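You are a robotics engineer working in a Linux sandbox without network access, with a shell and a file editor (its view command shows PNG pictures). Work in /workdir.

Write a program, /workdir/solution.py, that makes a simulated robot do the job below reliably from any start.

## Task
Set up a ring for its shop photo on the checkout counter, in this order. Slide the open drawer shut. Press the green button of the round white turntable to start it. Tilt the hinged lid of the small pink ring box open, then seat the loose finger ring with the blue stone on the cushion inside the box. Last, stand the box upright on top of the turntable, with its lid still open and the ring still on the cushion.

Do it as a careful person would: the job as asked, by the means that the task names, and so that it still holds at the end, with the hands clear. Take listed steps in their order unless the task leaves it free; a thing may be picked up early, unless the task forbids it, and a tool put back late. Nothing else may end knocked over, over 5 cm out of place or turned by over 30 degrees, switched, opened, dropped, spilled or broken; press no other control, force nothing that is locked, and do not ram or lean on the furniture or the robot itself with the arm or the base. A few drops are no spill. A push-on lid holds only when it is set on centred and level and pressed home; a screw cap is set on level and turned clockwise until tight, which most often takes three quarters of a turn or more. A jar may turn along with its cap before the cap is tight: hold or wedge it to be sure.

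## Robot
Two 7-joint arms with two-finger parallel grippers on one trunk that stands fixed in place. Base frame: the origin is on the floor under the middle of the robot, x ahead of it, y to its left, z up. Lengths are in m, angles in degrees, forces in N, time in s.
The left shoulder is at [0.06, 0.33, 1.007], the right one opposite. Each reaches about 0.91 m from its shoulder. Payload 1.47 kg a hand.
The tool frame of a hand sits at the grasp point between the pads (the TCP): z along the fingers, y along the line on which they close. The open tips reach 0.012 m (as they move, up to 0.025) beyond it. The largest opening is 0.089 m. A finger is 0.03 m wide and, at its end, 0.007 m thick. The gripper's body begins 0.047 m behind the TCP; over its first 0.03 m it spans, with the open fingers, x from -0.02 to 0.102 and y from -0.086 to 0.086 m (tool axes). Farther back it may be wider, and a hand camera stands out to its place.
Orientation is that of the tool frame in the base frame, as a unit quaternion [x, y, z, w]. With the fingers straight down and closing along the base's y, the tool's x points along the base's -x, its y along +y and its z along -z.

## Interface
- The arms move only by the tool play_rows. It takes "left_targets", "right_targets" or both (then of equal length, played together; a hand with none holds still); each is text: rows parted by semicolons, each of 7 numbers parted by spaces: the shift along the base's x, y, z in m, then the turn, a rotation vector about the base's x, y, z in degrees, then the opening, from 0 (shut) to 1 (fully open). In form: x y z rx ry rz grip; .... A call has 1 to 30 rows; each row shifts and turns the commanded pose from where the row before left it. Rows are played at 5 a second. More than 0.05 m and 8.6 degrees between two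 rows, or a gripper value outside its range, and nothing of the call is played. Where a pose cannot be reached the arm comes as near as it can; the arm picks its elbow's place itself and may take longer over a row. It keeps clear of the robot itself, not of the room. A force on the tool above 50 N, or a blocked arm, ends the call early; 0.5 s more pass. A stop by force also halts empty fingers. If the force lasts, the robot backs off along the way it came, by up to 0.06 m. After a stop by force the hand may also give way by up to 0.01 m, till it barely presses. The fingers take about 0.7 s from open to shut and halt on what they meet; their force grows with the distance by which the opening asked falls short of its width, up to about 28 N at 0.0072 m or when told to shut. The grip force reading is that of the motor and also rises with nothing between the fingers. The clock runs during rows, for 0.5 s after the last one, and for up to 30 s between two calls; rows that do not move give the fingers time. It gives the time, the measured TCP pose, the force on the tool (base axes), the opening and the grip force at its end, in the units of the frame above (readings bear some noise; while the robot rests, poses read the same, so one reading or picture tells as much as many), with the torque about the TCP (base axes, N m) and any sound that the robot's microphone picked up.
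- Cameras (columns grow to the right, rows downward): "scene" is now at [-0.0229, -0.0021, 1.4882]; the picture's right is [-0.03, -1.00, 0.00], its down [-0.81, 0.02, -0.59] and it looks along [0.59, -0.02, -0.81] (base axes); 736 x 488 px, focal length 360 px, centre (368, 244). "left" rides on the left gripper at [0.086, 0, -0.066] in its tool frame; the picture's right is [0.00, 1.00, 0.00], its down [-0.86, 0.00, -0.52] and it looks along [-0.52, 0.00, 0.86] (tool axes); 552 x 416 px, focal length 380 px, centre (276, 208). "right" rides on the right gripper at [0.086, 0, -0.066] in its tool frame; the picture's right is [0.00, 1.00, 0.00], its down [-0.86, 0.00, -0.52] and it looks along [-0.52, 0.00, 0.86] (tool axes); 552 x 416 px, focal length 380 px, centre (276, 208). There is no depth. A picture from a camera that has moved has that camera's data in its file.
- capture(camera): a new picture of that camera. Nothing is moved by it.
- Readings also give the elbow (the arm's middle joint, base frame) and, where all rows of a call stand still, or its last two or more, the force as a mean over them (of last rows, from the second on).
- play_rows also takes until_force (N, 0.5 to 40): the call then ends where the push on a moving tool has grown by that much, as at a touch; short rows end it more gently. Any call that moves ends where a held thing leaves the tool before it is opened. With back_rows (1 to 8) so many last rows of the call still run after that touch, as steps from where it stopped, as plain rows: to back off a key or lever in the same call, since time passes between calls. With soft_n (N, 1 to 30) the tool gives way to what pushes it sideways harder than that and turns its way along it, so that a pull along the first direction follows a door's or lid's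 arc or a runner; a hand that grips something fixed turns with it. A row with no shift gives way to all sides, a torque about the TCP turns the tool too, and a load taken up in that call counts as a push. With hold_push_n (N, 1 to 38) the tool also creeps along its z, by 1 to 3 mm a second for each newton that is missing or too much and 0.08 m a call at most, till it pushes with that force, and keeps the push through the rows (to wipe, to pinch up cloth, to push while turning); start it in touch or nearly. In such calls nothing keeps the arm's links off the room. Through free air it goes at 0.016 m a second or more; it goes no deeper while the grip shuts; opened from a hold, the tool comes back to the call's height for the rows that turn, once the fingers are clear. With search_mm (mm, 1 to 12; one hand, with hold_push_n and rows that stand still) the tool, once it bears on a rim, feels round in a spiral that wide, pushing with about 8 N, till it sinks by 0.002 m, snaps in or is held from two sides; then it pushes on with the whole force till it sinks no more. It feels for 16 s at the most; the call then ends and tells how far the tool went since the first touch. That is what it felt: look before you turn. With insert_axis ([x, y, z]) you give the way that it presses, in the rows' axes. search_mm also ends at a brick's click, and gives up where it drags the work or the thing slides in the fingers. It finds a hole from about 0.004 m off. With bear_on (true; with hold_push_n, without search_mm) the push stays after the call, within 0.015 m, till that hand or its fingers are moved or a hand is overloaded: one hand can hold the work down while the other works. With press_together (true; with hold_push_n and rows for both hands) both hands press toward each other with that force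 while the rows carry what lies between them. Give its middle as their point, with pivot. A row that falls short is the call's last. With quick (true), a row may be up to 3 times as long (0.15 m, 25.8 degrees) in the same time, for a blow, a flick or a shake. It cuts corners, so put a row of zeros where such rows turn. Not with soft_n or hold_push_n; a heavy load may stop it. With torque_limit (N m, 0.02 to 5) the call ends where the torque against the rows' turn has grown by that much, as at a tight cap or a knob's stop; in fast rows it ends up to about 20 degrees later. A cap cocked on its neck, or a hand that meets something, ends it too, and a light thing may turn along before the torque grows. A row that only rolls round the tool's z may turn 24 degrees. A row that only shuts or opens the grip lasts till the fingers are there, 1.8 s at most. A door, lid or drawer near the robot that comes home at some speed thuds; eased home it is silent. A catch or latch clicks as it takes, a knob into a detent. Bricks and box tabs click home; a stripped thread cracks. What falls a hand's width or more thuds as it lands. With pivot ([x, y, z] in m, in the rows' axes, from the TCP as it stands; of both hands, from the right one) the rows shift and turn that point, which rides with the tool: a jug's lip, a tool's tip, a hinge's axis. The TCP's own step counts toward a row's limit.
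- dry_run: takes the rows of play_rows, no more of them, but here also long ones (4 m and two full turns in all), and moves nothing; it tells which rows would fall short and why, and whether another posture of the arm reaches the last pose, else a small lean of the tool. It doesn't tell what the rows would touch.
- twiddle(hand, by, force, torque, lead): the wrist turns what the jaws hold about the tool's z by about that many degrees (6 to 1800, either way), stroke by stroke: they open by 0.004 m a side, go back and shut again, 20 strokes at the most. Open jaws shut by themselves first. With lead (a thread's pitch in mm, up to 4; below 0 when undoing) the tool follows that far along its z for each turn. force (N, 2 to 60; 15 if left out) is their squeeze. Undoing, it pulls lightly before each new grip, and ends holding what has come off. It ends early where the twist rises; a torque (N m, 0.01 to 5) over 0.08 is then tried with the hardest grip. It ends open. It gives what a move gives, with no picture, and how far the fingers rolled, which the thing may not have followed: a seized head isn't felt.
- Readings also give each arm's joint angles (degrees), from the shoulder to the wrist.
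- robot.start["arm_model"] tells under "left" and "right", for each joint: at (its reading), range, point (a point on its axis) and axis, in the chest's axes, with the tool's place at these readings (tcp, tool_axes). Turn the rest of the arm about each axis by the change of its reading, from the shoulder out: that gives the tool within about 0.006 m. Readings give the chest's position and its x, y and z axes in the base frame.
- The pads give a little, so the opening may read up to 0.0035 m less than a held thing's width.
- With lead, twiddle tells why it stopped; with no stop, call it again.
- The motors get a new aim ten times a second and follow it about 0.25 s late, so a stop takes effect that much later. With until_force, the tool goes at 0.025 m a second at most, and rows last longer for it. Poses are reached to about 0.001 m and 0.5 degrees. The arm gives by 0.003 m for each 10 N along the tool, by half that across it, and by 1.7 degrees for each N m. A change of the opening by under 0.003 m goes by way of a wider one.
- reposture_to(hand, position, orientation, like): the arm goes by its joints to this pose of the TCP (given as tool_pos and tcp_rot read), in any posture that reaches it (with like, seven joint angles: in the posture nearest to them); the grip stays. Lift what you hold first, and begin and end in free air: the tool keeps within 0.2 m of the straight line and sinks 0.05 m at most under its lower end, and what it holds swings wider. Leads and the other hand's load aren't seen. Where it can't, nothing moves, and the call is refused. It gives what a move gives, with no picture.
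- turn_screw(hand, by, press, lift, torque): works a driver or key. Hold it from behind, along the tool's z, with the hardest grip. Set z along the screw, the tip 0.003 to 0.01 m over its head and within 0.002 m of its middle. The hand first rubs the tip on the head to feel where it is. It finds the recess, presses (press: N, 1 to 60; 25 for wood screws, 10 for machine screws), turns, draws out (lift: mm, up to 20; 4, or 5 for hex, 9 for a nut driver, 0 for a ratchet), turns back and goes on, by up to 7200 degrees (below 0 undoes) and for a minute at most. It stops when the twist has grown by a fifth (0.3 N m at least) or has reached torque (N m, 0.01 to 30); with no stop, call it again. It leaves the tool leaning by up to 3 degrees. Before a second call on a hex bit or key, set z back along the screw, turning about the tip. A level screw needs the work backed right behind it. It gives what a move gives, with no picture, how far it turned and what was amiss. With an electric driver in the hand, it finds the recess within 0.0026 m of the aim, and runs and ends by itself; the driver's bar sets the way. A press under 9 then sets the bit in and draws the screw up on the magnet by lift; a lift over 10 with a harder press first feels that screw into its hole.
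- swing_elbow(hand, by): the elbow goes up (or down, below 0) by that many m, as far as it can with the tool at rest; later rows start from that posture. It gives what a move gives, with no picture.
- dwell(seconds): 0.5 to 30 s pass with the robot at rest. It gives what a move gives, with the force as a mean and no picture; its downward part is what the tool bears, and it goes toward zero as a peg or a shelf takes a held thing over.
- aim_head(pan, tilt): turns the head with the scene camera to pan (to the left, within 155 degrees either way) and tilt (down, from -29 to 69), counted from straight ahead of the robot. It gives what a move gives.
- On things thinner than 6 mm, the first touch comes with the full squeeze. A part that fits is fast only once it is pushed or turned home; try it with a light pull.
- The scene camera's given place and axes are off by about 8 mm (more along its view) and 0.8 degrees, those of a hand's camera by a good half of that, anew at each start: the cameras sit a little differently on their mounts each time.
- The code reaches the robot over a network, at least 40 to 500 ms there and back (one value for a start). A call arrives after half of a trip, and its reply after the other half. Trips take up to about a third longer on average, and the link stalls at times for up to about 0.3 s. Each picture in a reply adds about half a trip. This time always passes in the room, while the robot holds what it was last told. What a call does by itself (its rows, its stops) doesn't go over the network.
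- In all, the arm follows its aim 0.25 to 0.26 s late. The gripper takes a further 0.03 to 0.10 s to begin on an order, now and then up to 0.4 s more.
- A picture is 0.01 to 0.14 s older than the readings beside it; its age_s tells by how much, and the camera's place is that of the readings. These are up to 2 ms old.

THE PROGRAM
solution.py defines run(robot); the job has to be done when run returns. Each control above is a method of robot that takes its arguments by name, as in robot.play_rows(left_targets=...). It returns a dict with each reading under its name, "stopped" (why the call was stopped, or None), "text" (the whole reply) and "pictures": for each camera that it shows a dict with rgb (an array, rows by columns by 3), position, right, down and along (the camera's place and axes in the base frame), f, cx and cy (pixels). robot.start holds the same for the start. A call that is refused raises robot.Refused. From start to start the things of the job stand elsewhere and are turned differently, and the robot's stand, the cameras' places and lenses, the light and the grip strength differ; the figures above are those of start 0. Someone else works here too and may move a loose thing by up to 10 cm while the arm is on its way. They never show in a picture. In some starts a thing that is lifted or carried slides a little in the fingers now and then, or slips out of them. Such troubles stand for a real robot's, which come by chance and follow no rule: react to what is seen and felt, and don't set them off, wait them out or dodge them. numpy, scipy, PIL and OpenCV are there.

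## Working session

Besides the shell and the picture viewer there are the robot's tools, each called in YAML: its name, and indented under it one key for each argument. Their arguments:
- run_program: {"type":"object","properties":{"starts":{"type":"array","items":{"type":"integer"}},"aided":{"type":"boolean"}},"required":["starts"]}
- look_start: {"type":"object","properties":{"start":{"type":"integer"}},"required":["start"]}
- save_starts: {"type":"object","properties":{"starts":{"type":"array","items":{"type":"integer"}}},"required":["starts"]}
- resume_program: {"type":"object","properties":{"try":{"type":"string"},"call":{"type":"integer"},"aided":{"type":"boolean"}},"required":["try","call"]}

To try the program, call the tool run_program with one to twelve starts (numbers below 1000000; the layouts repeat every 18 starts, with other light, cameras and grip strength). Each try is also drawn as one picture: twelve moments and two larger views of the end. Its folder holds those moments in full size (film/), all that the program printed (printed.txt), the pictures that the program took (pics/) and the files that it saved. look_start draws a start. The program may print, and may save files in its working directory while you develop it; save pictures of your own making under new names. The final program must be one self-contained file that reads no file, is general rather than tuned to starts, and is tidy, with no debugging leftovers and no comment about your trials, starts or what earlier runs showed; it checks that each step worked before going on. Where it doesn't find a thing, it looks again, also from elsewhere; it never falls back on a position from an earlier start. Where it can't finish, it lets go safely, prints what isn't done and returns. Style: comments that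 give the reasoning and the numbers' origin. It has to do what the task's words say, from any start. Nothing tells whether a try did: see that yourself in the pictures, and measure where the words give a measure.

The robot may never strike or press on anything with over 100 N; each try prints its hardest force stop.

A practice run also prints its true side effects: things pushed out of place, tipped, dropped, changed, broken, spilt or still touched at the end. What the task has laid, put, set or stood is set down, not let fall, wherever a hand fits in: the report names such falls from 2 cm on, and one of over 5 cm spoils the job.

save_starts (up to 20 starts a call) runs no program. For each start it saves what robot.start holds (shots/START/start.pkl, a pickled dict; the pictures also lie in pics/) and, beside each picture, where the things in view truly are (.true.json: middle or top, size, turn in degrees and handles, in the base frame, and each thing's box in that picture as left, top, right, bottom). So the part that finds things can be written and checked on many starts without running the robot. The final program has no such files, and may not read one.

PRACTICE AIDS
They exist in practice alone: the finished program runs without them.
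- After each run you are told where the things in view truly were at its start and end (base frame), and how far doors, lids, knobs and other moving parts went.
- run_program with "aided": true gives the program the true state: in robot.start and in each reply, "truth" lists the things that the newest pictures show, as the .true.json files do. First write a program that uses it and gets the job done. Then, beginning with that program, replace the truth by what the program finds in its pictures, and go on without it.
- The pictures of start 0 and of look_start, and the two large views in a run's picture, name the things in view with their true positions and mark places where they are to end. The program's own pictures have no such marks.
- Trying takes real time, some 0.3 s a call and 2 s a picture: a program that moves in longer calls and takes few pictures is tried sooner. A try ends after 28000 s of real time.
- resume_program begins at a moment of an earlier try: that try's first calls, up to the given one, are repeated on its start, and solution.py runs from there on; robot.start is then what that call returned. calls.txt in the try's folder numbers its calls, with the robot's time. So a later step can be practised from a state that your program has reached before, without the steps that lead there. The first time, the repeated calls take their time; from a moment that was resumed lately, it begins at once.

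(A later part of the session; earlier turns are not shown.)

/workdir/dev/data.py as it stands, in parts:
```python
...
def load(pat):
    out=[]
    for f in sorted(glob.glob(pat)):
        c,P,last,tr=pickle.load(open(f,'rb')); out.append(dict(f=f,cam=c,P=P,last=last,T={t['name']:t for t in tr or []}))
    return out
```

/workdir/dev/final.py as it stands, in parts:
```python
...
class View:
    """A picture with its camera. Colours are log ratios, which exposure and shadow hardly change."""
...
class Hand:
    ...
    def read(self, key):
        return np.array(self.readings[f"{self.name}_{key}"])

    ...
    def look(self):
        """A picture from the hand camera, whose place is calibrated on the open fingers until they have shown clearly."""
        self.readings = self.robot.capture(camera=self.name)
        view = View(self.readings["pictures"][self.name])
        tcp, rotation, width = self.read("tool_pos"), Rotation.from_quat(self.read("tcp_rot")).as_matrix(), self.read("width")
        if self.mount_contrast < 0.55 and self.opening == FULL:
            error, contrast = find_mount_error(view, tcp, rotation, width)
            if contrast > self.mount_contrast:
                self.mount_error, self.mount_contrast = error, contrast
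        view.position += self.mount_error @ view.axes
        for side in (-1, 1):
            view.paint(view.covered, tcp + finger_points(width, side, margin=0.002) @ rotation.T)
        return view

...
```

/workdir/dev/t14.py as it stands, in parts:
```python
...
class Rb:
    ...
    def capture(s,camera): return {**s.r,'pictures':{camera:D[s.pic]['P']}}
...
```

```bash
cd /workdir && sed -n 760,1043p dev/final.py; cat dev/hook.py
```

```text
    def facing(self):
        """The way the open box should face: the arm then reaches both it and the turntable from behind the lid."""
        return self.hand.bearing(self.space.turntable)

    def opening_tilt(self, centre, front, least):
        """The farthest back that the hand can lean at the lid, which leaves it the most room to tilt forward."""
        return next((tilt for tilt in range(least, 20, 2) if self.hand.reaches(at(centre, COUNTER + 0.052), front, tilt)), 20)

    def free_spot(self, near, radius, away_from=None):
        """A place in front of the turntable, well inside the counter's edge, with bare wood all round it."""
        around = np.concatenate([level(np.arange(0.0, 360, 30)) * radius * part for part in (0.5, 1)]) + UP * 0.003

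        def cost(spot):
            near_other = 0 if away_from is None else max(0, 0.11 - apart(spot, away_from))
            lean = self.opening_tilt(spot, self.facing(), -22)
            return self.space.crowding(spot + around) + 150 * near_other + 0.05 * lean + 4 * apart(spot, near)

        spots = grid(self.space.edge + np.array([0.08, 0.095]), self.space.turntable[1] + np.arange(-0.13, 0.101, 0.01), COUNTER)
        return min(spots.reshape(-1, 3), key=cost)

    def set_down(self, floor_z, opening):
        """Lower what is held till it bears, at about the TCP height floor_z, then let go and rise."""
        hand = self.hand
        if hand.read("width") > 0.01:
            if hand.position[2] > floor_z + 0.03:
                hand.feel_down(floor_z + 0.015, 3)
            hand.feel_down(floor_z - 0.008, 3, speed=0.012)
        hand.grip(opening)
        hand.rise()

    def move_box(self, box):
        """Carry the shut box to a free spot and turn its supposed front away from the shoulder. Returns whether that worked."""
        hand, opening, facing = self.hand, 0.072, self.facing()
        spot = self.free_spot(box.centre, 0.06, self.ring.centre if self.ring else None)
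        # The 2 mm between width and depth show the hinge's axis, but not its side.
        believed = facing if self.front is None else self.front
        front = box.front if abs(wrap(box.front - believed)) < 90 else box.front + 180
        grasps = []
        for heading in front + np.arange(0, 360, 90):
            for tilt in (0, 10, 20, 30):
                tcp = tcp_for(box.centre + UP * 0.018, heading, tilt, BOX_WIDTH)        # the pads span the lid and the base's top
                cost = self.space.crowding(hand_points(tcp, heading, tilt, opening), ring=self.ring) + 0.1 * tilt
                for turn, penalty in ((facing - front, 0), (0, 4)):
                    goal = spot + Rotation.from_euler("z", turn, degrees=True).apply(tcp - box.centre)
                    if hand.reaches(tcp, heading, tilt) and hand.reaches(goal, heading + turn, tilt):
                        twist = max(abs(wrap(heading - hand.bearing(tcp))), abs(wrap(heading + turn - hand.bearing(goal))))
                        grasps.append((cost + penalty + twist / 100, tcp, goal, heading, tilt, turn))
        if not grasps:
            raise Trouble("the ring box is out of reach")
        _, tcp, goal, heading, tilt, turn = min(grasps, key=lambda grasp: grasp[0])
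        self.front = front
        hand.opening = opening
        blocked = hand.travel(tcp, heading, tilt) or hand.move(tcp + UP * 0.035, speed=0.1) or hand.feel_down(tcp[2], 4)
        if blocked or abs(hand.grip(0) - BOX_WIDTH) > 0.005:
            hand.grip(opening)
            return False

        def path_cost(lift):
            load = np.concatenate([hand_points(tcp, heading, tilt, BOX_WIDTH), box.corners()]) + UP * lift
            return sum(self.space.crowding(load + part * (goal - tcp)) for part in np.linspace(0.2, 1, 5)) + 60 * lift

        # As low as the way allows; the turn comes last, where there is room for it.
        lift = UP * min((0.015, 0.06, 0.09), key=path_cost)
        stopped = (hand.move(tcp + lift, speed=0.08) or hand.move(goal + lift, speed=0.1)
                   or hand.move(goal + UP * 0.015, heading + turn, speed=0.08))
        self.front = front + hand.heading - heading
        self.box = Box(at(hand.position, COUNTER) if stopped else spot, self.front, 0)
        self.set_down(tcp[2], opening)
        return not stopped and abs(wrap(self.front - facing)) < 20

    def open_lid(self, box):
        """One stroke of the lid. The wrist can't tilt through the whole swing at once, so a shut box takes two."""
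        if box.lid > 0:
            self.swing_lid(box, min(box.lid + 58, LID_STOP + 2))
        elif self.move_box(box):
            spot = self.box.centre
            box, _ = self.look_at_box()
            front = box.front if abs(wrap(box.front - self.front)) < 90 else box.front + 180
            if box.lid == 0 and apart(box.centre, spot) < 0.02 and abs(wrap(front - self.front)) < 20:
                self.swing_lid(Box(box.centre, front, 0), 58)

    def swing_lid(self, box, target):
        """Hold the lid by its sides and tilt it about the hinge.

        The hinge is stiffer than the base is heavy, so the hand bears down with about 5 N to keep the base flat.
        If a shut box merely tips, the hinge is on the other side: it is laid back and will be turned round.
        """
        hand, shut = self.hand, box.lid == 0
        first_tilt = self.opening_tilt(box.centre, box.front, -22 if shut else -10)
        hold = (0.018 if shut else 0.014, 0.008)       # fingertips on the lid: near the hinge, and clear of the base

        def pose(lid, shift):
            tilt = first_tilt + lid - box.lid
            return tcp_for(box.hinge + hold @ box.lid_axes(lid), box.front, tilt, BOX_WIDTH) + shift, box.front, tilt

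        start = pose(box.lid, 0)
        hand.opening = 0.07
        blocked = hand.travel(*start) or hand.move(start[0] + UP * 0.035, speed=0.1) or hand.feel_down(start[0][2], 4)
        if not blocked:
            hand.grip(BOX_WIDTH + 0.006)        # closing in two stages doesn't knock the light box aside
            blocked = abs(hand.grip(0) - BOX_WIDTH) > 0.005
        if not blocked:
            unloaded = hand.mean_force()
            shift = -0.003 * UP                 # the arm gives about 1 mm for 1.5 N
            hand.move(start[0] + shift)
            stages = int(np.ceil((target - box.lid) / 12.5))
            for stage, angles in enumerate(np.linspace(box.lid, target, 4 * stages + 1)[1:].reshape(stages, 4)):
                poses = []
                for lid in angles:
                    shift = shift + box.ahead * 0.0003        # drawn forward, the base's friction holds its front down
                    poses.append(pose(lid, shift))
                if hand.play(poses + poses[-1:] * 3):
                    break
                push = (hand.read("mean force") - unloaded)[2]
                if shut and stage == 0 and not lid_gapes(hand.look()):
                    hand.move(start[0], box.front, first_tilt, speed=0.02)
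                    self.front = box.front + 180
                    break
                shift = shift + UP * np.clip((push - 5) * 0.0004, -0.0015, 0.0015)
            hand.move(hand.read("tool_pos"))    # take the push off before letting go
        hand.grip(0.07)

    def ring_grasp(self, ring, box, opening):
        """The best (TCP, heading, tilt) for pinching the ring: room for the hand, upright if it reaches, the stone free."""
        grasps = []
        for heading in range(0, 360, 15):
            for tilt in range(0, 35, 5):
                # A tilted finger touches down with its rear corner, so the ring has to lie near that.
                corner = ring.centre - level(heading) * (FINGER - min(0.0008 * tilt, 0.011))
                tcp = tcp_for(corner, heading, tilt, opening, -FINGER)
                if self.hand.reaches(at(tcp, TRAVEL), heading, tilt) and self.hand.reaches(tcp, heading, tilt):
                    cost = self.space.crowding(hand_points(tcp + UP * 0.002, heading, tilt, opening), box) + 0.08 * tilt
                    cost += abs(wrap(heading - self.hand.bearing(tcp))) / 200 + np.sin(np.radians(heading - ring.stone)) ** 6
                    cost += sum(5 for place, other in self.barred
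                                if apart(place, ring.centre) < 0.01 and abs(wrap(2 * (heading - other))) < 70)
                    grasps.append((cost, tcp, heading, tilt))
        if not grasps:
            raise Trouble("the ring is out of reach")
        return min(grasps, key=lambda grasp: grasp[0])[1:]

    def pick_ring(self, ring, tcp, heading, tilt, opening):
        """Pinch the ring. Returns where it then lies in the tool frame, or None."""
        hand = self.hand
        hand.opening = opening
        if hand.travel(tcp, heading, tilt, rest=3):
            return None
        seen = find_ring(hand.look(), ring.centre, 0.03)
        if seen is None or apart(seen.centre, ring.centre) > 0.008:
            return None
        tcp = tcp + seen.centre - ring.centre
        # The band is only 6 mm high: feel for the surface, then back off by what the tips lengthen as they close.
        if hand.move(tcp + UP * 0.018, speed=0.08):
            return None
        hand.feel_down(tcp[2] - 0.006, 3, speed=0.012)
        if hand.position[2] > tcp[2] + 0.0045:
            self.barred.append((ring.centre, heading))
            return None
        hand.move(hand.position + UP * 0.002)
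        if not 0.016 < hand.grip(0) < 0.030:
            hand.grip(opening)
            return None
        return (seen.centre - hand.position) @ hand.rotation * [1, 0, 1]

    def seat_ring(self, box, seated):
        """Lay the ring on the middle of the cushion, from the counter or from where it lies askew in the box."""
        hand, opening = self.hand, 0.038
        if seated:
            ring, heading, tilt = seated, box.front, 0
            behind = max(0, -0.003 - (ring.centre - box.centre) @ box.ahead)      # the fingers must stay off the lid
            tcp = tcp_for(ring.centre + box.ahead * behind, heading, tilt, opening)
        else:
            ring = self.look_at_ring()
            tcp, heading, tilt = self.ring_grasp(ring, self.box, opening)
        held = self.pick_ring(ring, tcp, heading, tilt, opening)
        if held is None:
            return
        counter_z = hand.position[2] - (ring.centre[2] - COUNTER)
        stopped = hand.rise()
        if not stopped and tilt <= 15:
            stopped = self.lay_ring_in_box(held)
            if not stopped:
                return
        if hand.read("width") > 0.01:
            # Held too steeply to fit in before the lid, or the box has gone: put the ring down within easy reach.
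            spot = self.free_spot(hand.position, 0.04, self.box.centre)
            hand.move(at(spot, TRAVEL), heading, tilt, speed=0.12)
            self.set_down(counter_z, opening)
        self.ring = Ring(at(hand.position, COUNTER), ring.stone)

    def lay_ring_in_box(self, held):
        """Bring the held ring over the box, measure the box once more and lay the ring down. Returns why not, or None."""
        hand = self.hand

        def over(box):      # with the jaws along the hinge, the fingers stand 0.012 m before the lid
            return box.cushion + box.ahead * 0.001 - tool_axes(box.front, 0) @ held

        stopped = hand.move(at(over(self.box), TRAVEL), self.box.front, 0, speed=0.12, rest=3)
        if stopped:
            return stopped
        view = hand.look()
        box = follow_box(view, self.box)
        if box is None:
            self.box = find_box(view) or self.box
            return "the box has moved"
        goal = over(box)
        stopped = hand.move(goal + UP * 0.016, speed=0.08)
        if not stopped:
            self.ring = None
            self.set_down(goal[2], 0.034)
        return stopped

    def stand_box(self, box):
        """Carry the box by its open lid onto the middle of the plate. Returns whether it stands there as it should."""
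        hand, facing = self.hand, self.facing()
        goal_box = Box(at(self.space.turntable, COUNTER), facing, box.lid)
        rise = PLATE_TOP - COUNTER
        lift = UP * (rise + 0.018)

        def hold(box, tilt):        # low on the lid, from behind: nothing passes over the ring
            return tcp_for(box.hinge - box.ahead * 0.010 + UP * 0.014, box.front, tilt, BOX_WIDTH)

        tilt = next((tilt for tilt in range(14, 60, 2) if hand.reaches(hold(goal_box, tilt) + lift, facing, tilt)), None)
        if tilt is None:
            raise Trouble("the turntable is out of reach")
        tcp, goal = hold(box, tilt), hold(goal_box, tilt)
        hand.opening = 0.072
        blocked = hand.travel(tcp, box.front, tilt) or hand.move(tcp + UP * 0.05, speed=0.1) or hand.feel_down(tcp[2], 4)
        if not blocked:
            hand.grip(BOX_WIDTH + 0.006)
            blocked = abs(hand.grip(0) - BOX_WIDTH) > 0.005
        if blocked:
            hand.grip(0.072)
            return False
        stopped = hand.move(tcp + lift, facing, speed=0.06) or hand.move(goal + lift, speed=0.08, rest=2)
        if not stopped:
            hand.feel_down(goal[2] + rise - 0.01, 2.5, speed=0.012)
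            # The plate turns under the box: open and draw away in one call, before the lid swings round to a finger.
            hand.opening, here, away = FULL, hand.position, UP - 0.4 * level(facing)
            hand.play([(here + away * step, hand.heading, hand.tilt) for step in (0.0005, 0.0005, 0.01, 0.03, 0.06, 0.08, 0.09, 0.09)])
        else:
            self.box = Box(at(hand.position + box.centre - tcp, COUNTER), facing, box.lid)
            self.set_down(tcp[2], FULL)
            hand.rise(1.05)
        return self.box_on_plate()

    def box_on_plate(self):
        """Whether the box stands on the turning plate, open and with the ring; False if it isn't on the plate at all."""
        turntable, fronts, fault = self.space.turntable, [], None
        view = self.hand.look_down_on(turntable, WIDE + 0.03)
        for _ in range(5):
            box = find_box(view, PLATE_TOP)
            if box and apart(box.centre, turntable) < PLATE_RADIUS:
                fronts.append(box.front)
                fault = ("the lid has fallen shut" if box.lid < 70 else
                         "the ring is off the cushion" if find_ring(view, box.cushion, 0.015) is None else
                         "the box stands near the plate's rim" if apart(box.centre, turntable) > 0.06 else
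                         "the plate doesn't turn" if abs(wrap(fronts[-1] - fronts[0])) < 5 else None)
                if fault is None:
                    return True
            self.hand.mean_force()
            view = self.hand.look()
        if fault:
            raise Trouble(fault)
        return False

    def let_go(self):
        """Put down whatever is held and take the hand away."""
        hand = self.hand
        hand.take_measured_pose()
        if hand.opening == 0 and hand.read("width") > 0.01:
            hand.feel_down(COUNTER + 0.015, 3)
            hand.grip(min(FULL, hand.read("width") + 0.02))
        hand.rise(1.05)
        hand.park()


def run(robot):
    job = Job(robot)
    try:
        job.do()
        print("Done: the open box stands on the turning turntable with the ring on its cushion.")
    except (Trouble, robot.Refused) as trouble:
        print(f"Stopped because {trouble}. Not done: {'; '.join(Job.STEPS[job.steps_done:]) or 'park the hand'}.")
        job.let_go()


# ---- development logging
import functools as _ft
def _fmt(v):
    if isinstance(v, Box): return f"Box({np.round(v.centre,4).tolist()},f{wrap(v.front):.1f},lid{v.lid:.1f})"
    if isinstance(v, View): return f"V{getattr(v,'n','')}"
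    if isinstance(v, np.ndarray): return str(np.round(v,4).tolist()) if v.size<8 else 'arr'
    if isinstance(v,(tuple,list)): return '('+','.join(_fmt(x) for x in v)+')'
    if isinstance(v,(float,np.floating)): return f'{v:.4g}'
    if isinstance(v,(Job,Hand)) or callable(v): return ''
    return str(v)[:70]
def _log(*a):
    with open('log.txt','a') as f: print(*a,file=f)
def _wrap(fn,name,pre=False):
    @_ft.wraps(fn)
    def w(*a,**k):
        if pre: _log('>>',name,_fmt(a))
        r=fn(*a,**k); _log('<<' if pre else '   .',name,'' if pre else _fmt(a),'=',_fmt(r)); return r
    return w
for _n in 'find_mount_error find_counter_edge find_open_drawer spot_turntable find_turntable find_tick find_button fit_box follow_box find_ring lid_gapes'.split(): globals()[_n]=_wrap(globals()[_n],_n)
for _n in [n for n,f in vars(Job).items() if callable(f) and n not in('__init__','do','facing','opening_tilt','on_counter','places','inspect','head_view')]: setattr(Job,_n,_wrap(getattr(Job,_n),_n,True))
_play=Hand.play
def _p(s,poses,**k):
    r=_play(s,poses,**k); m=s.read('tool_pos')
    _log('  ',s.readings['time'],m.round(4).tolist(),f'h{s.heading:.0f} t{s.tilt:.0f} err',((m-poses[-1][0])*1000).round(1).tolist(),'F',s.read('wrist_force').tolist(),'w',s.read('width'),np.round(s.read('joint angles')).astype(int).tolist(),(r or '')[:110],s.readings.get('sound') or s.readings.get('sounds') or '')
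    return r
Hand.play=_p
_init=View.__init__; _cnt=[0]
def _i(s,p):
    _init(s,p); _cnt[0]+=1; s.n=_cnt[0]
    import pickle; pickle.dump(p,open(f'v{s.n:02d}.pkl','wb')); cv2.imwrite(f'v{s.n:02d}.png',np.asarray(p['rgb'])[:,:,::-1])
View.__init__=_i
```

run_program:
  starts: [126]

```text
start 126: the program crashed; ended at 40 s after 14 calls; force stops 0; side effects: none; picture: runs/011_start126/film.png
truly, at the start (base frame, m): earring cards drawer middle [0.512, 0.047, 0.739], slid to 0.12 (shut 0.0, open 0.338); photo turntable button middle [0.667, 0.05, 0.88], slid to -0.0 (shut 0.0, open 0.002); pink ring box lid middle [0.483, 0.045, 0.895], turned to -0.0 degrees (shut 0.0, open 95.0); blue solitaire ring middle [0.67, -0.125, 0.863], turned -50.0 degrees; pink ring box cushion top [0.483, 0.045, 0.882], turned -147.0 degrees; ring box middle [0.483, 0.045, 0.871], turned -147.0 degrees; photo turntable top [0.77, 0.05, 0.91], turned -90.0 degrees; earring sleeve middle [0.51, -0.23, 0.862], turned -90.0 degrees; rubber stamp middle [0.54, 0.25, 0.899], turned -90.0 degrees; earring sleeve middle [0.51, -0.33, 0.862], turned -90.0 degrees; oval drop earring card middle [0.4, -0.108, 0.742], turned -90.0 degrees; triangle earring card middle [0.4, -0.046, 0.742], turned -90.0 degrees; stud earring card middle [0.4, -0.17, 0.742], turned -90.0 degrees; three-bead earring card middle [0.47, -0.108, 0.742], turned -90.0 degrees; four-bead earring card middle [0.47, -0.046, 0.742], turned -90.0 degrees; oval drop earring card middle [0.47, -0.17, 0.742], turned -90.0 degrees
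truly, at the end (base frame, m): earring cards drawer middle [0.632, 0.047, 0.739], slid to -0.0 (shut 0.0, open 0.338); photo turntable button middle [0.667, 0.05, 0.88], slid to -0.0 (shut 0.0, open 0.002); pink ring box lid middle [0.483, 0.045, 0.895], turned to -0.0 degrees (shut 0.0, open 95.0); blue solitaire ring middle [0.67, -0.125, 0.863], turned -50.0 degrees; pink ring box cushion top [0.483, 0.045, 0.882], turned -147.0 degrees; ring box middle [0.483, 0.045, 0.871], turned -147.0 degrees; photo turntable top [0.77, 0.05, 0.91], turned -90.0 degrees; photo turntable plate middle [0.77, 0.05, 0.906], turned to -0.0 degrees (shut 0.0, open 360.0); photo turntable middle [0.77, 0.05, 0.88], turned -90.0 degrees; bag sealer arm middle [0.725, -0.23, 0.996], turned to 24.0 degrees (shut 24.0, open -1.0); photo turntable cord middle [0.938, 0.054, 0.892]; bag sealer middle [0.75, -0.214, 0.907], turned -90.0 degrees; ink pad middle [0.67, 0.25, 0.868], turned -90.0 degrees; rubber stamp middle [0.54, 0.25, 0.899], turned -90.0 degrees; flower earring card middle [0.59, 0.016, 0.742], turned -90.0 degrees; two-bead earring card middle [0.59, 0.078, 0.742], turned -90.0 degrees
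truly, parts that move: earring cards drawer slides from 0 (shut) to 338 (open) mm: 120 at the start, -0 to 120 on the way, -0 at the end; photo turntable button slides from 0 (shut) to 2 (open) mm: -0 at the start, -0 to -0 on the way, -0 at the end; pink ring box lid turns from 0 (shut) to 95 (open) degrees: -0 at the start, -0 to -0 on the way, -0 at the end; photo turntable plate turns from 0 (shut) to 360 (open) degrees: -0 at the start, -0 to -0 on the way, -0 at the end; bag sealer arm turns from 24 (shut) to -1 (open) degrees: 24 at the start, 24 to 24 on the way, 24 at the end
Traceback (most recent call last):
  File "solution.py", line 1039, in run
    job.do()
    ~~~~~~^^
  File "solution.py", line 568, in do
    self.map_counter()
    ~~~~~~~~~~~~~~~~^^
  File "solution.py", line 1062, in w
    r=fn(*a,**k); _log('<<' if pre else '   .',name,'' if pre else _fmt(a),'=',_fmt(r)); return r
  File "solution.py", line 633, in map_counter
    view = self.measure_turntable()
  File "solution.py", line 1062, in w
    r=fn(*a,**k); _log('<<' if pre else '   .',name,'' if pre else _fmt(a),'=',_fmt(r)); return r
  File "solution.py", line 619, in measure_turntable
    view = self.hand.look_down_on(target, WIDE + 0.03)
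  File "solution.py", line 542, in look_down_on
    return self.look()
           ~~~~~~~~~^^
  File "solution.py", line 525, in look
    tcp, rotation, width = self.read("tool_pos"), Rotation.from_quat(self.read("tcp_rot")).as_matrix(), self.read("width")
                           ~~~~~~~~~^^^^^^^^^^^^
  File "solution.py", line 452, in read
    return np.array(self.readings[f"{self.name}_{key}"])
                    ~~~~~~~~~~~~~^^^^^^^^^^^^^^^^^^^^^^
KeyError: 'right_tool_pos'
```

```bash
cd /workdir && cat runs/011_start126/log.txt; cat runs/011_start126/calls.txt | cut -c1-200; grep -n "capture" -A6 dev/aided.py | head -40; ls runs/011_start126 runs/011_start126/pics; python3 -c "
import pickle
d=pickle.load(open('runs/011_start126/v03.pkl','rb')); print({k:(v if k!='rgb' else v.shape) for k,v in d.items()})
"; cat runs/011_start126/pics/*right.json | head -30
```

```text
   4.6 [0.2507, 0.4999, 1.1507] h-60 t0 err [0.7, -0.1, 0.7] F [0.0, 0.0, -0.3] w 0.0887 [18, -51, -29, 119, -23, 107, -68]  
   8.5 [0.2497, -0.4199, 1.1506] h90 t0 err [-0.3, 0.1, 0.6] F [-1.0, -0.6, -0.7] w 0.0889 [13, -52, -17, 124, -14, 107, -92]  
>> survey ()
   . find_counter_edge (V1) = 0.432
   . find_button (V1,[0.782, 0.055, 0.91]) = [0.6792, 0.0538, 0.88]
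   . spot_turntable (V1,0.432) = ([0.782, 0.055, 0.91],[0.6792, 0.0538, 0.88])
   . find_open_drawer (V1,0.432) = [0.323, 0.0495, 0.82]
<< survey  = None
>> shut_drawer ()
   14.2 [0.2727, -0.0606, 0.9794] h180 t-10 err [-1.1, -0.1, -0.6] F [0.3, -0.5, -0.7] w 0.0 [51, -30, 5, 144, -6, 60, -122]  
   16.4 [0.2732, -0.0603, 0.864] h180 t-10 err [-0.6, 0.2, 0.1] F [0.0, 0.3, 0.3] w 0.0 [49, -19, 6, 156, -11, 37, -116]  
   20.3 [0.2724, -0.0605, 0.8091] h180 t-10 err [-1.4, -0.0, 0.2] F [-0.3, 0.4, 0.6] w 0.0 [46, -9, 8, 159, -17, 25, -111]  
   25.8 [0.3779, -0.0603, 0.8043] h180 t-35 err [-0.2, 0.2, -0.6] F [-2.3, -0.1, -0.6] w 0.0 [34, 3, 11, 149, -87, 24, -55]  
   29.2 [0.4249, -0.0603, 0.8047] h180 t-35 err [-63.2, 0.2, -0.2] F [-2.8, -1.2, 0.2] w 0.0 [30, 8, 8, 143, -88, 22, -59] stopped in row 13 (right hand): the force on the tool changed by as much as was asked; the commanded pose now  
   30.8 [0.3753, -0.0604, 0.8046] h180 t-35 err [0.4, -0.1, -0.1] F [0.6, -0.6, -0.3] w 0.0 [33, 2, 11, 149, -86, 24, -55]  
   33.3 [0.3748, -0.0597, 1.0296] h180 t0 err [-0.1, 0.6, -0.4] F [0.2, -0.7, -0.2] w 0.0 [43, -12, -2, 120, -1, 73, -139]  
   . find_open_drawer (V2,0.432) = None
<< shut_drawer  = None
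>> map_counter ()
>> measure_turntable ()
   39.7 [0.7205, 0.0234, 1.0889] h28 t31 err [0.0, 1.2, -0.2] F [-0.5, -0.1, 0.9] w 0.0887 [43, 36, -25, 61, 19, 55, -8]  
1 4.6 s play_rows
2 8.5 s play_rows
3 9.8 s aim_head
4 9.9 s capture
5 14.2 s play_rows
6 16.4 s play_rows
7 20.3 s play_rows
8 25.8 s play_rows
9 29.2 s play_rows
10 30.8 s play_rows
11 33.3 s play_rows
12 33.5 s capture
13 39.7 s play_rows
14 39.9 s capture
61:        o=s.note(s.robot.capture(camera=c)); P=o['pictures'][c]; s.n+=1
62-        cv2.imwrite(f'v{s.n:02d}_{name}.png',P['rgb'][:,:,::-1])
63-        pickle.dump((c,P,{k:v for k,v in s.last.items() if k not in('pictures','text','truth','arm_model')},o.get('truth')),open(f'v{s.n:02d}_{name}.pkl','wb'))
64-        t=s.truth; l=t['pink ring box lid']; x=t['ring box']; r=t.get('blue solitaire ring',{})
65-        log('  #',name,'lid',l['now'],'box',x['centre'],x['yaw'],x['tilt'],'ring',r.get('centre'),r.get('yaw'),r.get('tilt'),'plate',t.get('photo turntable plate',{}).get('now'),'drawer',t['earring cards drawer']['now'])
66-        return P
67-    def box(s): x=s.truth['ring box']; return np.array(x['centre']),x['yaw']-90
runs/011_start126:
calls.txt
film
film.png
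log.txt
pics
printed.txt
solution.py
v01.pkl
v01.png
v02.pkl
v02.png
v03.pkl
v03.png

runs/011_start126/pics:
000_left.json
000_left.png
000_right.json
000_right.png
000_scene.json
000_scene.png
005_scene.json
005_scene.png
016_scene.json
016_scene.png
019_right.json
019_right.png
{'position': array([0.7548, 0.0417, 1.1899]), 'right': array([ 0.4728, -0.8812, -0.0033]), 'down': array([-0.8812, -0.4728,  0.006 ]), 'along': array([-6.8e-03,  1.0e-04, -1.0e+00]), 'f': 379.6, 'cx': 276.0, 'cy': 208.0, 'age_s': 0.044, 'rgb': (416, 552, 3)}
{"position": [0.2891, -0.1058, 1.2084], "right": [-0.0004, 1.0, -0.0002], "down": [0.8561, 0.0005, 0.517], "along": [0.517, 0.0001, -0.8561], "f": 379.6, "cx": 276.0, "cy": 208.0, "age_s": 0.032}{"position": [0.7548, 0.0417, 1.1899], "right": [0.4728, -0.8812, -0.0033], "down": [-0.8812, -0.4728, 0.006], "along": [-0.0068, 0.0001, -1.0], "f": 379.6, "cx": 276.0, "cy": 208.0, "age_s": 0.044}
```

```bash
cd /workdir && python3 - <<'E'
s=open('dev/final.py').read()
s=s.replace('''        self.readings = self.robot.capture(camera=self.name)
        view = View(self.readings["pictures"][self.name])
''','''        view = View(self.robot.capture(camera=self.name)["pictures"][self.name])
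''')
open('dev/final.py','w').write(s)
E
cat dev/final.py dev/hook.py > solution.py
```

```text
(no output)
```

run_program:
  starts: [127]

```text
start 127: the program ran to its end; ended at 222 s after 111 calls; force stops 0; side effects: none; picture: runs/012_start127/film.png
truly, at the start (base frame, m): earring cards drawer middle [0.412, 0.097, 0.739], slid to 0.12 (shut 0.0, open 0.338); photo turntable button middle [0.567, 0.1, 0.88], slid to -0.0 (shut 0.0, open 0.002); pink ring box lid middle [0.357, 0.138, 0.895], turned to -0.0 degrees (shut 0.0, open 95.0); blue solitaire ring middle [0.607, -0.082, 0.863], turned 94.0 degrees; pink ring box cushion top [0.357, 0.138, 0.882], turned 103.0 degrees; ring box middle [0.357, 0.138, 0.871], turned 103.0 degrees; photo turntable top [0.67, 0.1, 0.91], turned -90.0 degrees; rubber stamp middle [0.44, 0.3, 0.899], turned -90.0 degrees; ink pad middle [0.57, 0.3, 0.868], turned -90.0 degrees; blank gift card middle [0.44, 0.44, 0.86], turned -90.0 degrees; kite earring card middle [0.37, 0.252, 0.742], turned -90.0 degrees; three-bead earring card middle [0.37, 0.314, 0.742], turned -90.0 degrees; star earring card middle [0.37, 0.19, 0.742], turned -90.0 degrees; stud earring card middle [0.3, 0.252, 0.742], turned -90.0 degrees; earring sleeve middle [0.41, -0.18, 0.862], turned -90.0 degrees; two-bead earring card middle [0.3, 0.314, 0.742], turned -90.0 degrees
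truly, at the end (base frame, m): earring cards drawer middle [0.532, 0.097, 0.739], slid to -0.0 (shut 0.0, open 0.338); photo turntable button middle [0.569, 0.101, 0.88], slid to -0.0 (shut 0.0, open 0.002); pink ring box lid middle [0.708, 0.084, 0.959], turned to 90.9 degrees (shut 0.0, open 95.0); blue solitaire ring middle [0.67, 0.095, 0.935], turned 168.0 degrees; pink ring box cushion top [0.671, 0.094, 0.932], turned -105.0 degrees; ring box middle [0.671, 0.094, 0.921], turned -105.0 degrees; photo turntable top [0.671, 0.1, 0.91], turned -164.0 degrees; blank gift card middle [0.44, 0.44, 0.86], turned -90.0 degrees; earring sleeve middle [0.41, -0.28, 0.862], turned -90.0 degrees; kraft gift bag middle [0.51, 0.62, 0.924]; card reader cancel key middle [0.376, -0.654, 0.885], slid to -0.0 (shut 0.0, open 0.002); rubber stamp middle [0.44, 0.3, 0.899], turned -90.0 degrees; card reader five key middle [0.409, -0.67, 0.891], slid to -0.0 (shut 0.0, open 0.002); card reader enter key middle [0.376, -0.687, 0.885], slid to -0.0 (shut 0.0, open 0.002); earring sleeve middle [0.41, -0.18, 0.862], turned -90.0 degrees; card reader middle [0.45, -0.67, 0.886], turned -90.0 degrees
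truly, parts that move: earring cards drawer slides from 0 (shut) to 338 (open) mm: 120 at the start, -0 to 120 on the way, -0 at the end; photo turntable button slides from 0 (shut) to 2 (open) mm: -0 at the start, -0 to 0.5 on the way, -0 at the end; pink ring box lid turns from 0 (shut) to 95 (open) degrees: -0 at the start, -0 to 95 on the way, 90.9 at the end; bag sealer arm turns from 24 (shut) to -1 (open) degrees: 24 at the start, 24 to 24 on the way, 24 at the end; card reader cancel key slides from 0 (shut) to 2 (open) mm: -0 at the start, -0 to -0 on the way, -0 at the end; card reader five key slides from 0 (shut) to 2 (open) mm: -0 at the start, -0 to -0 on the way, -0 at the end; card reader enter key slides from 0 (shut) to 2 (open) mm: -0 at the start, -0 to -0 on the way, -0 at the end; photo turntable plate turns from 0 (shut) to 360 (open) degrees: -0 at the start, -0 to 6907.7 on the way, 6907.7 at the end
Done: the open box stands on the turning turntable with the ring on its cushion.
```

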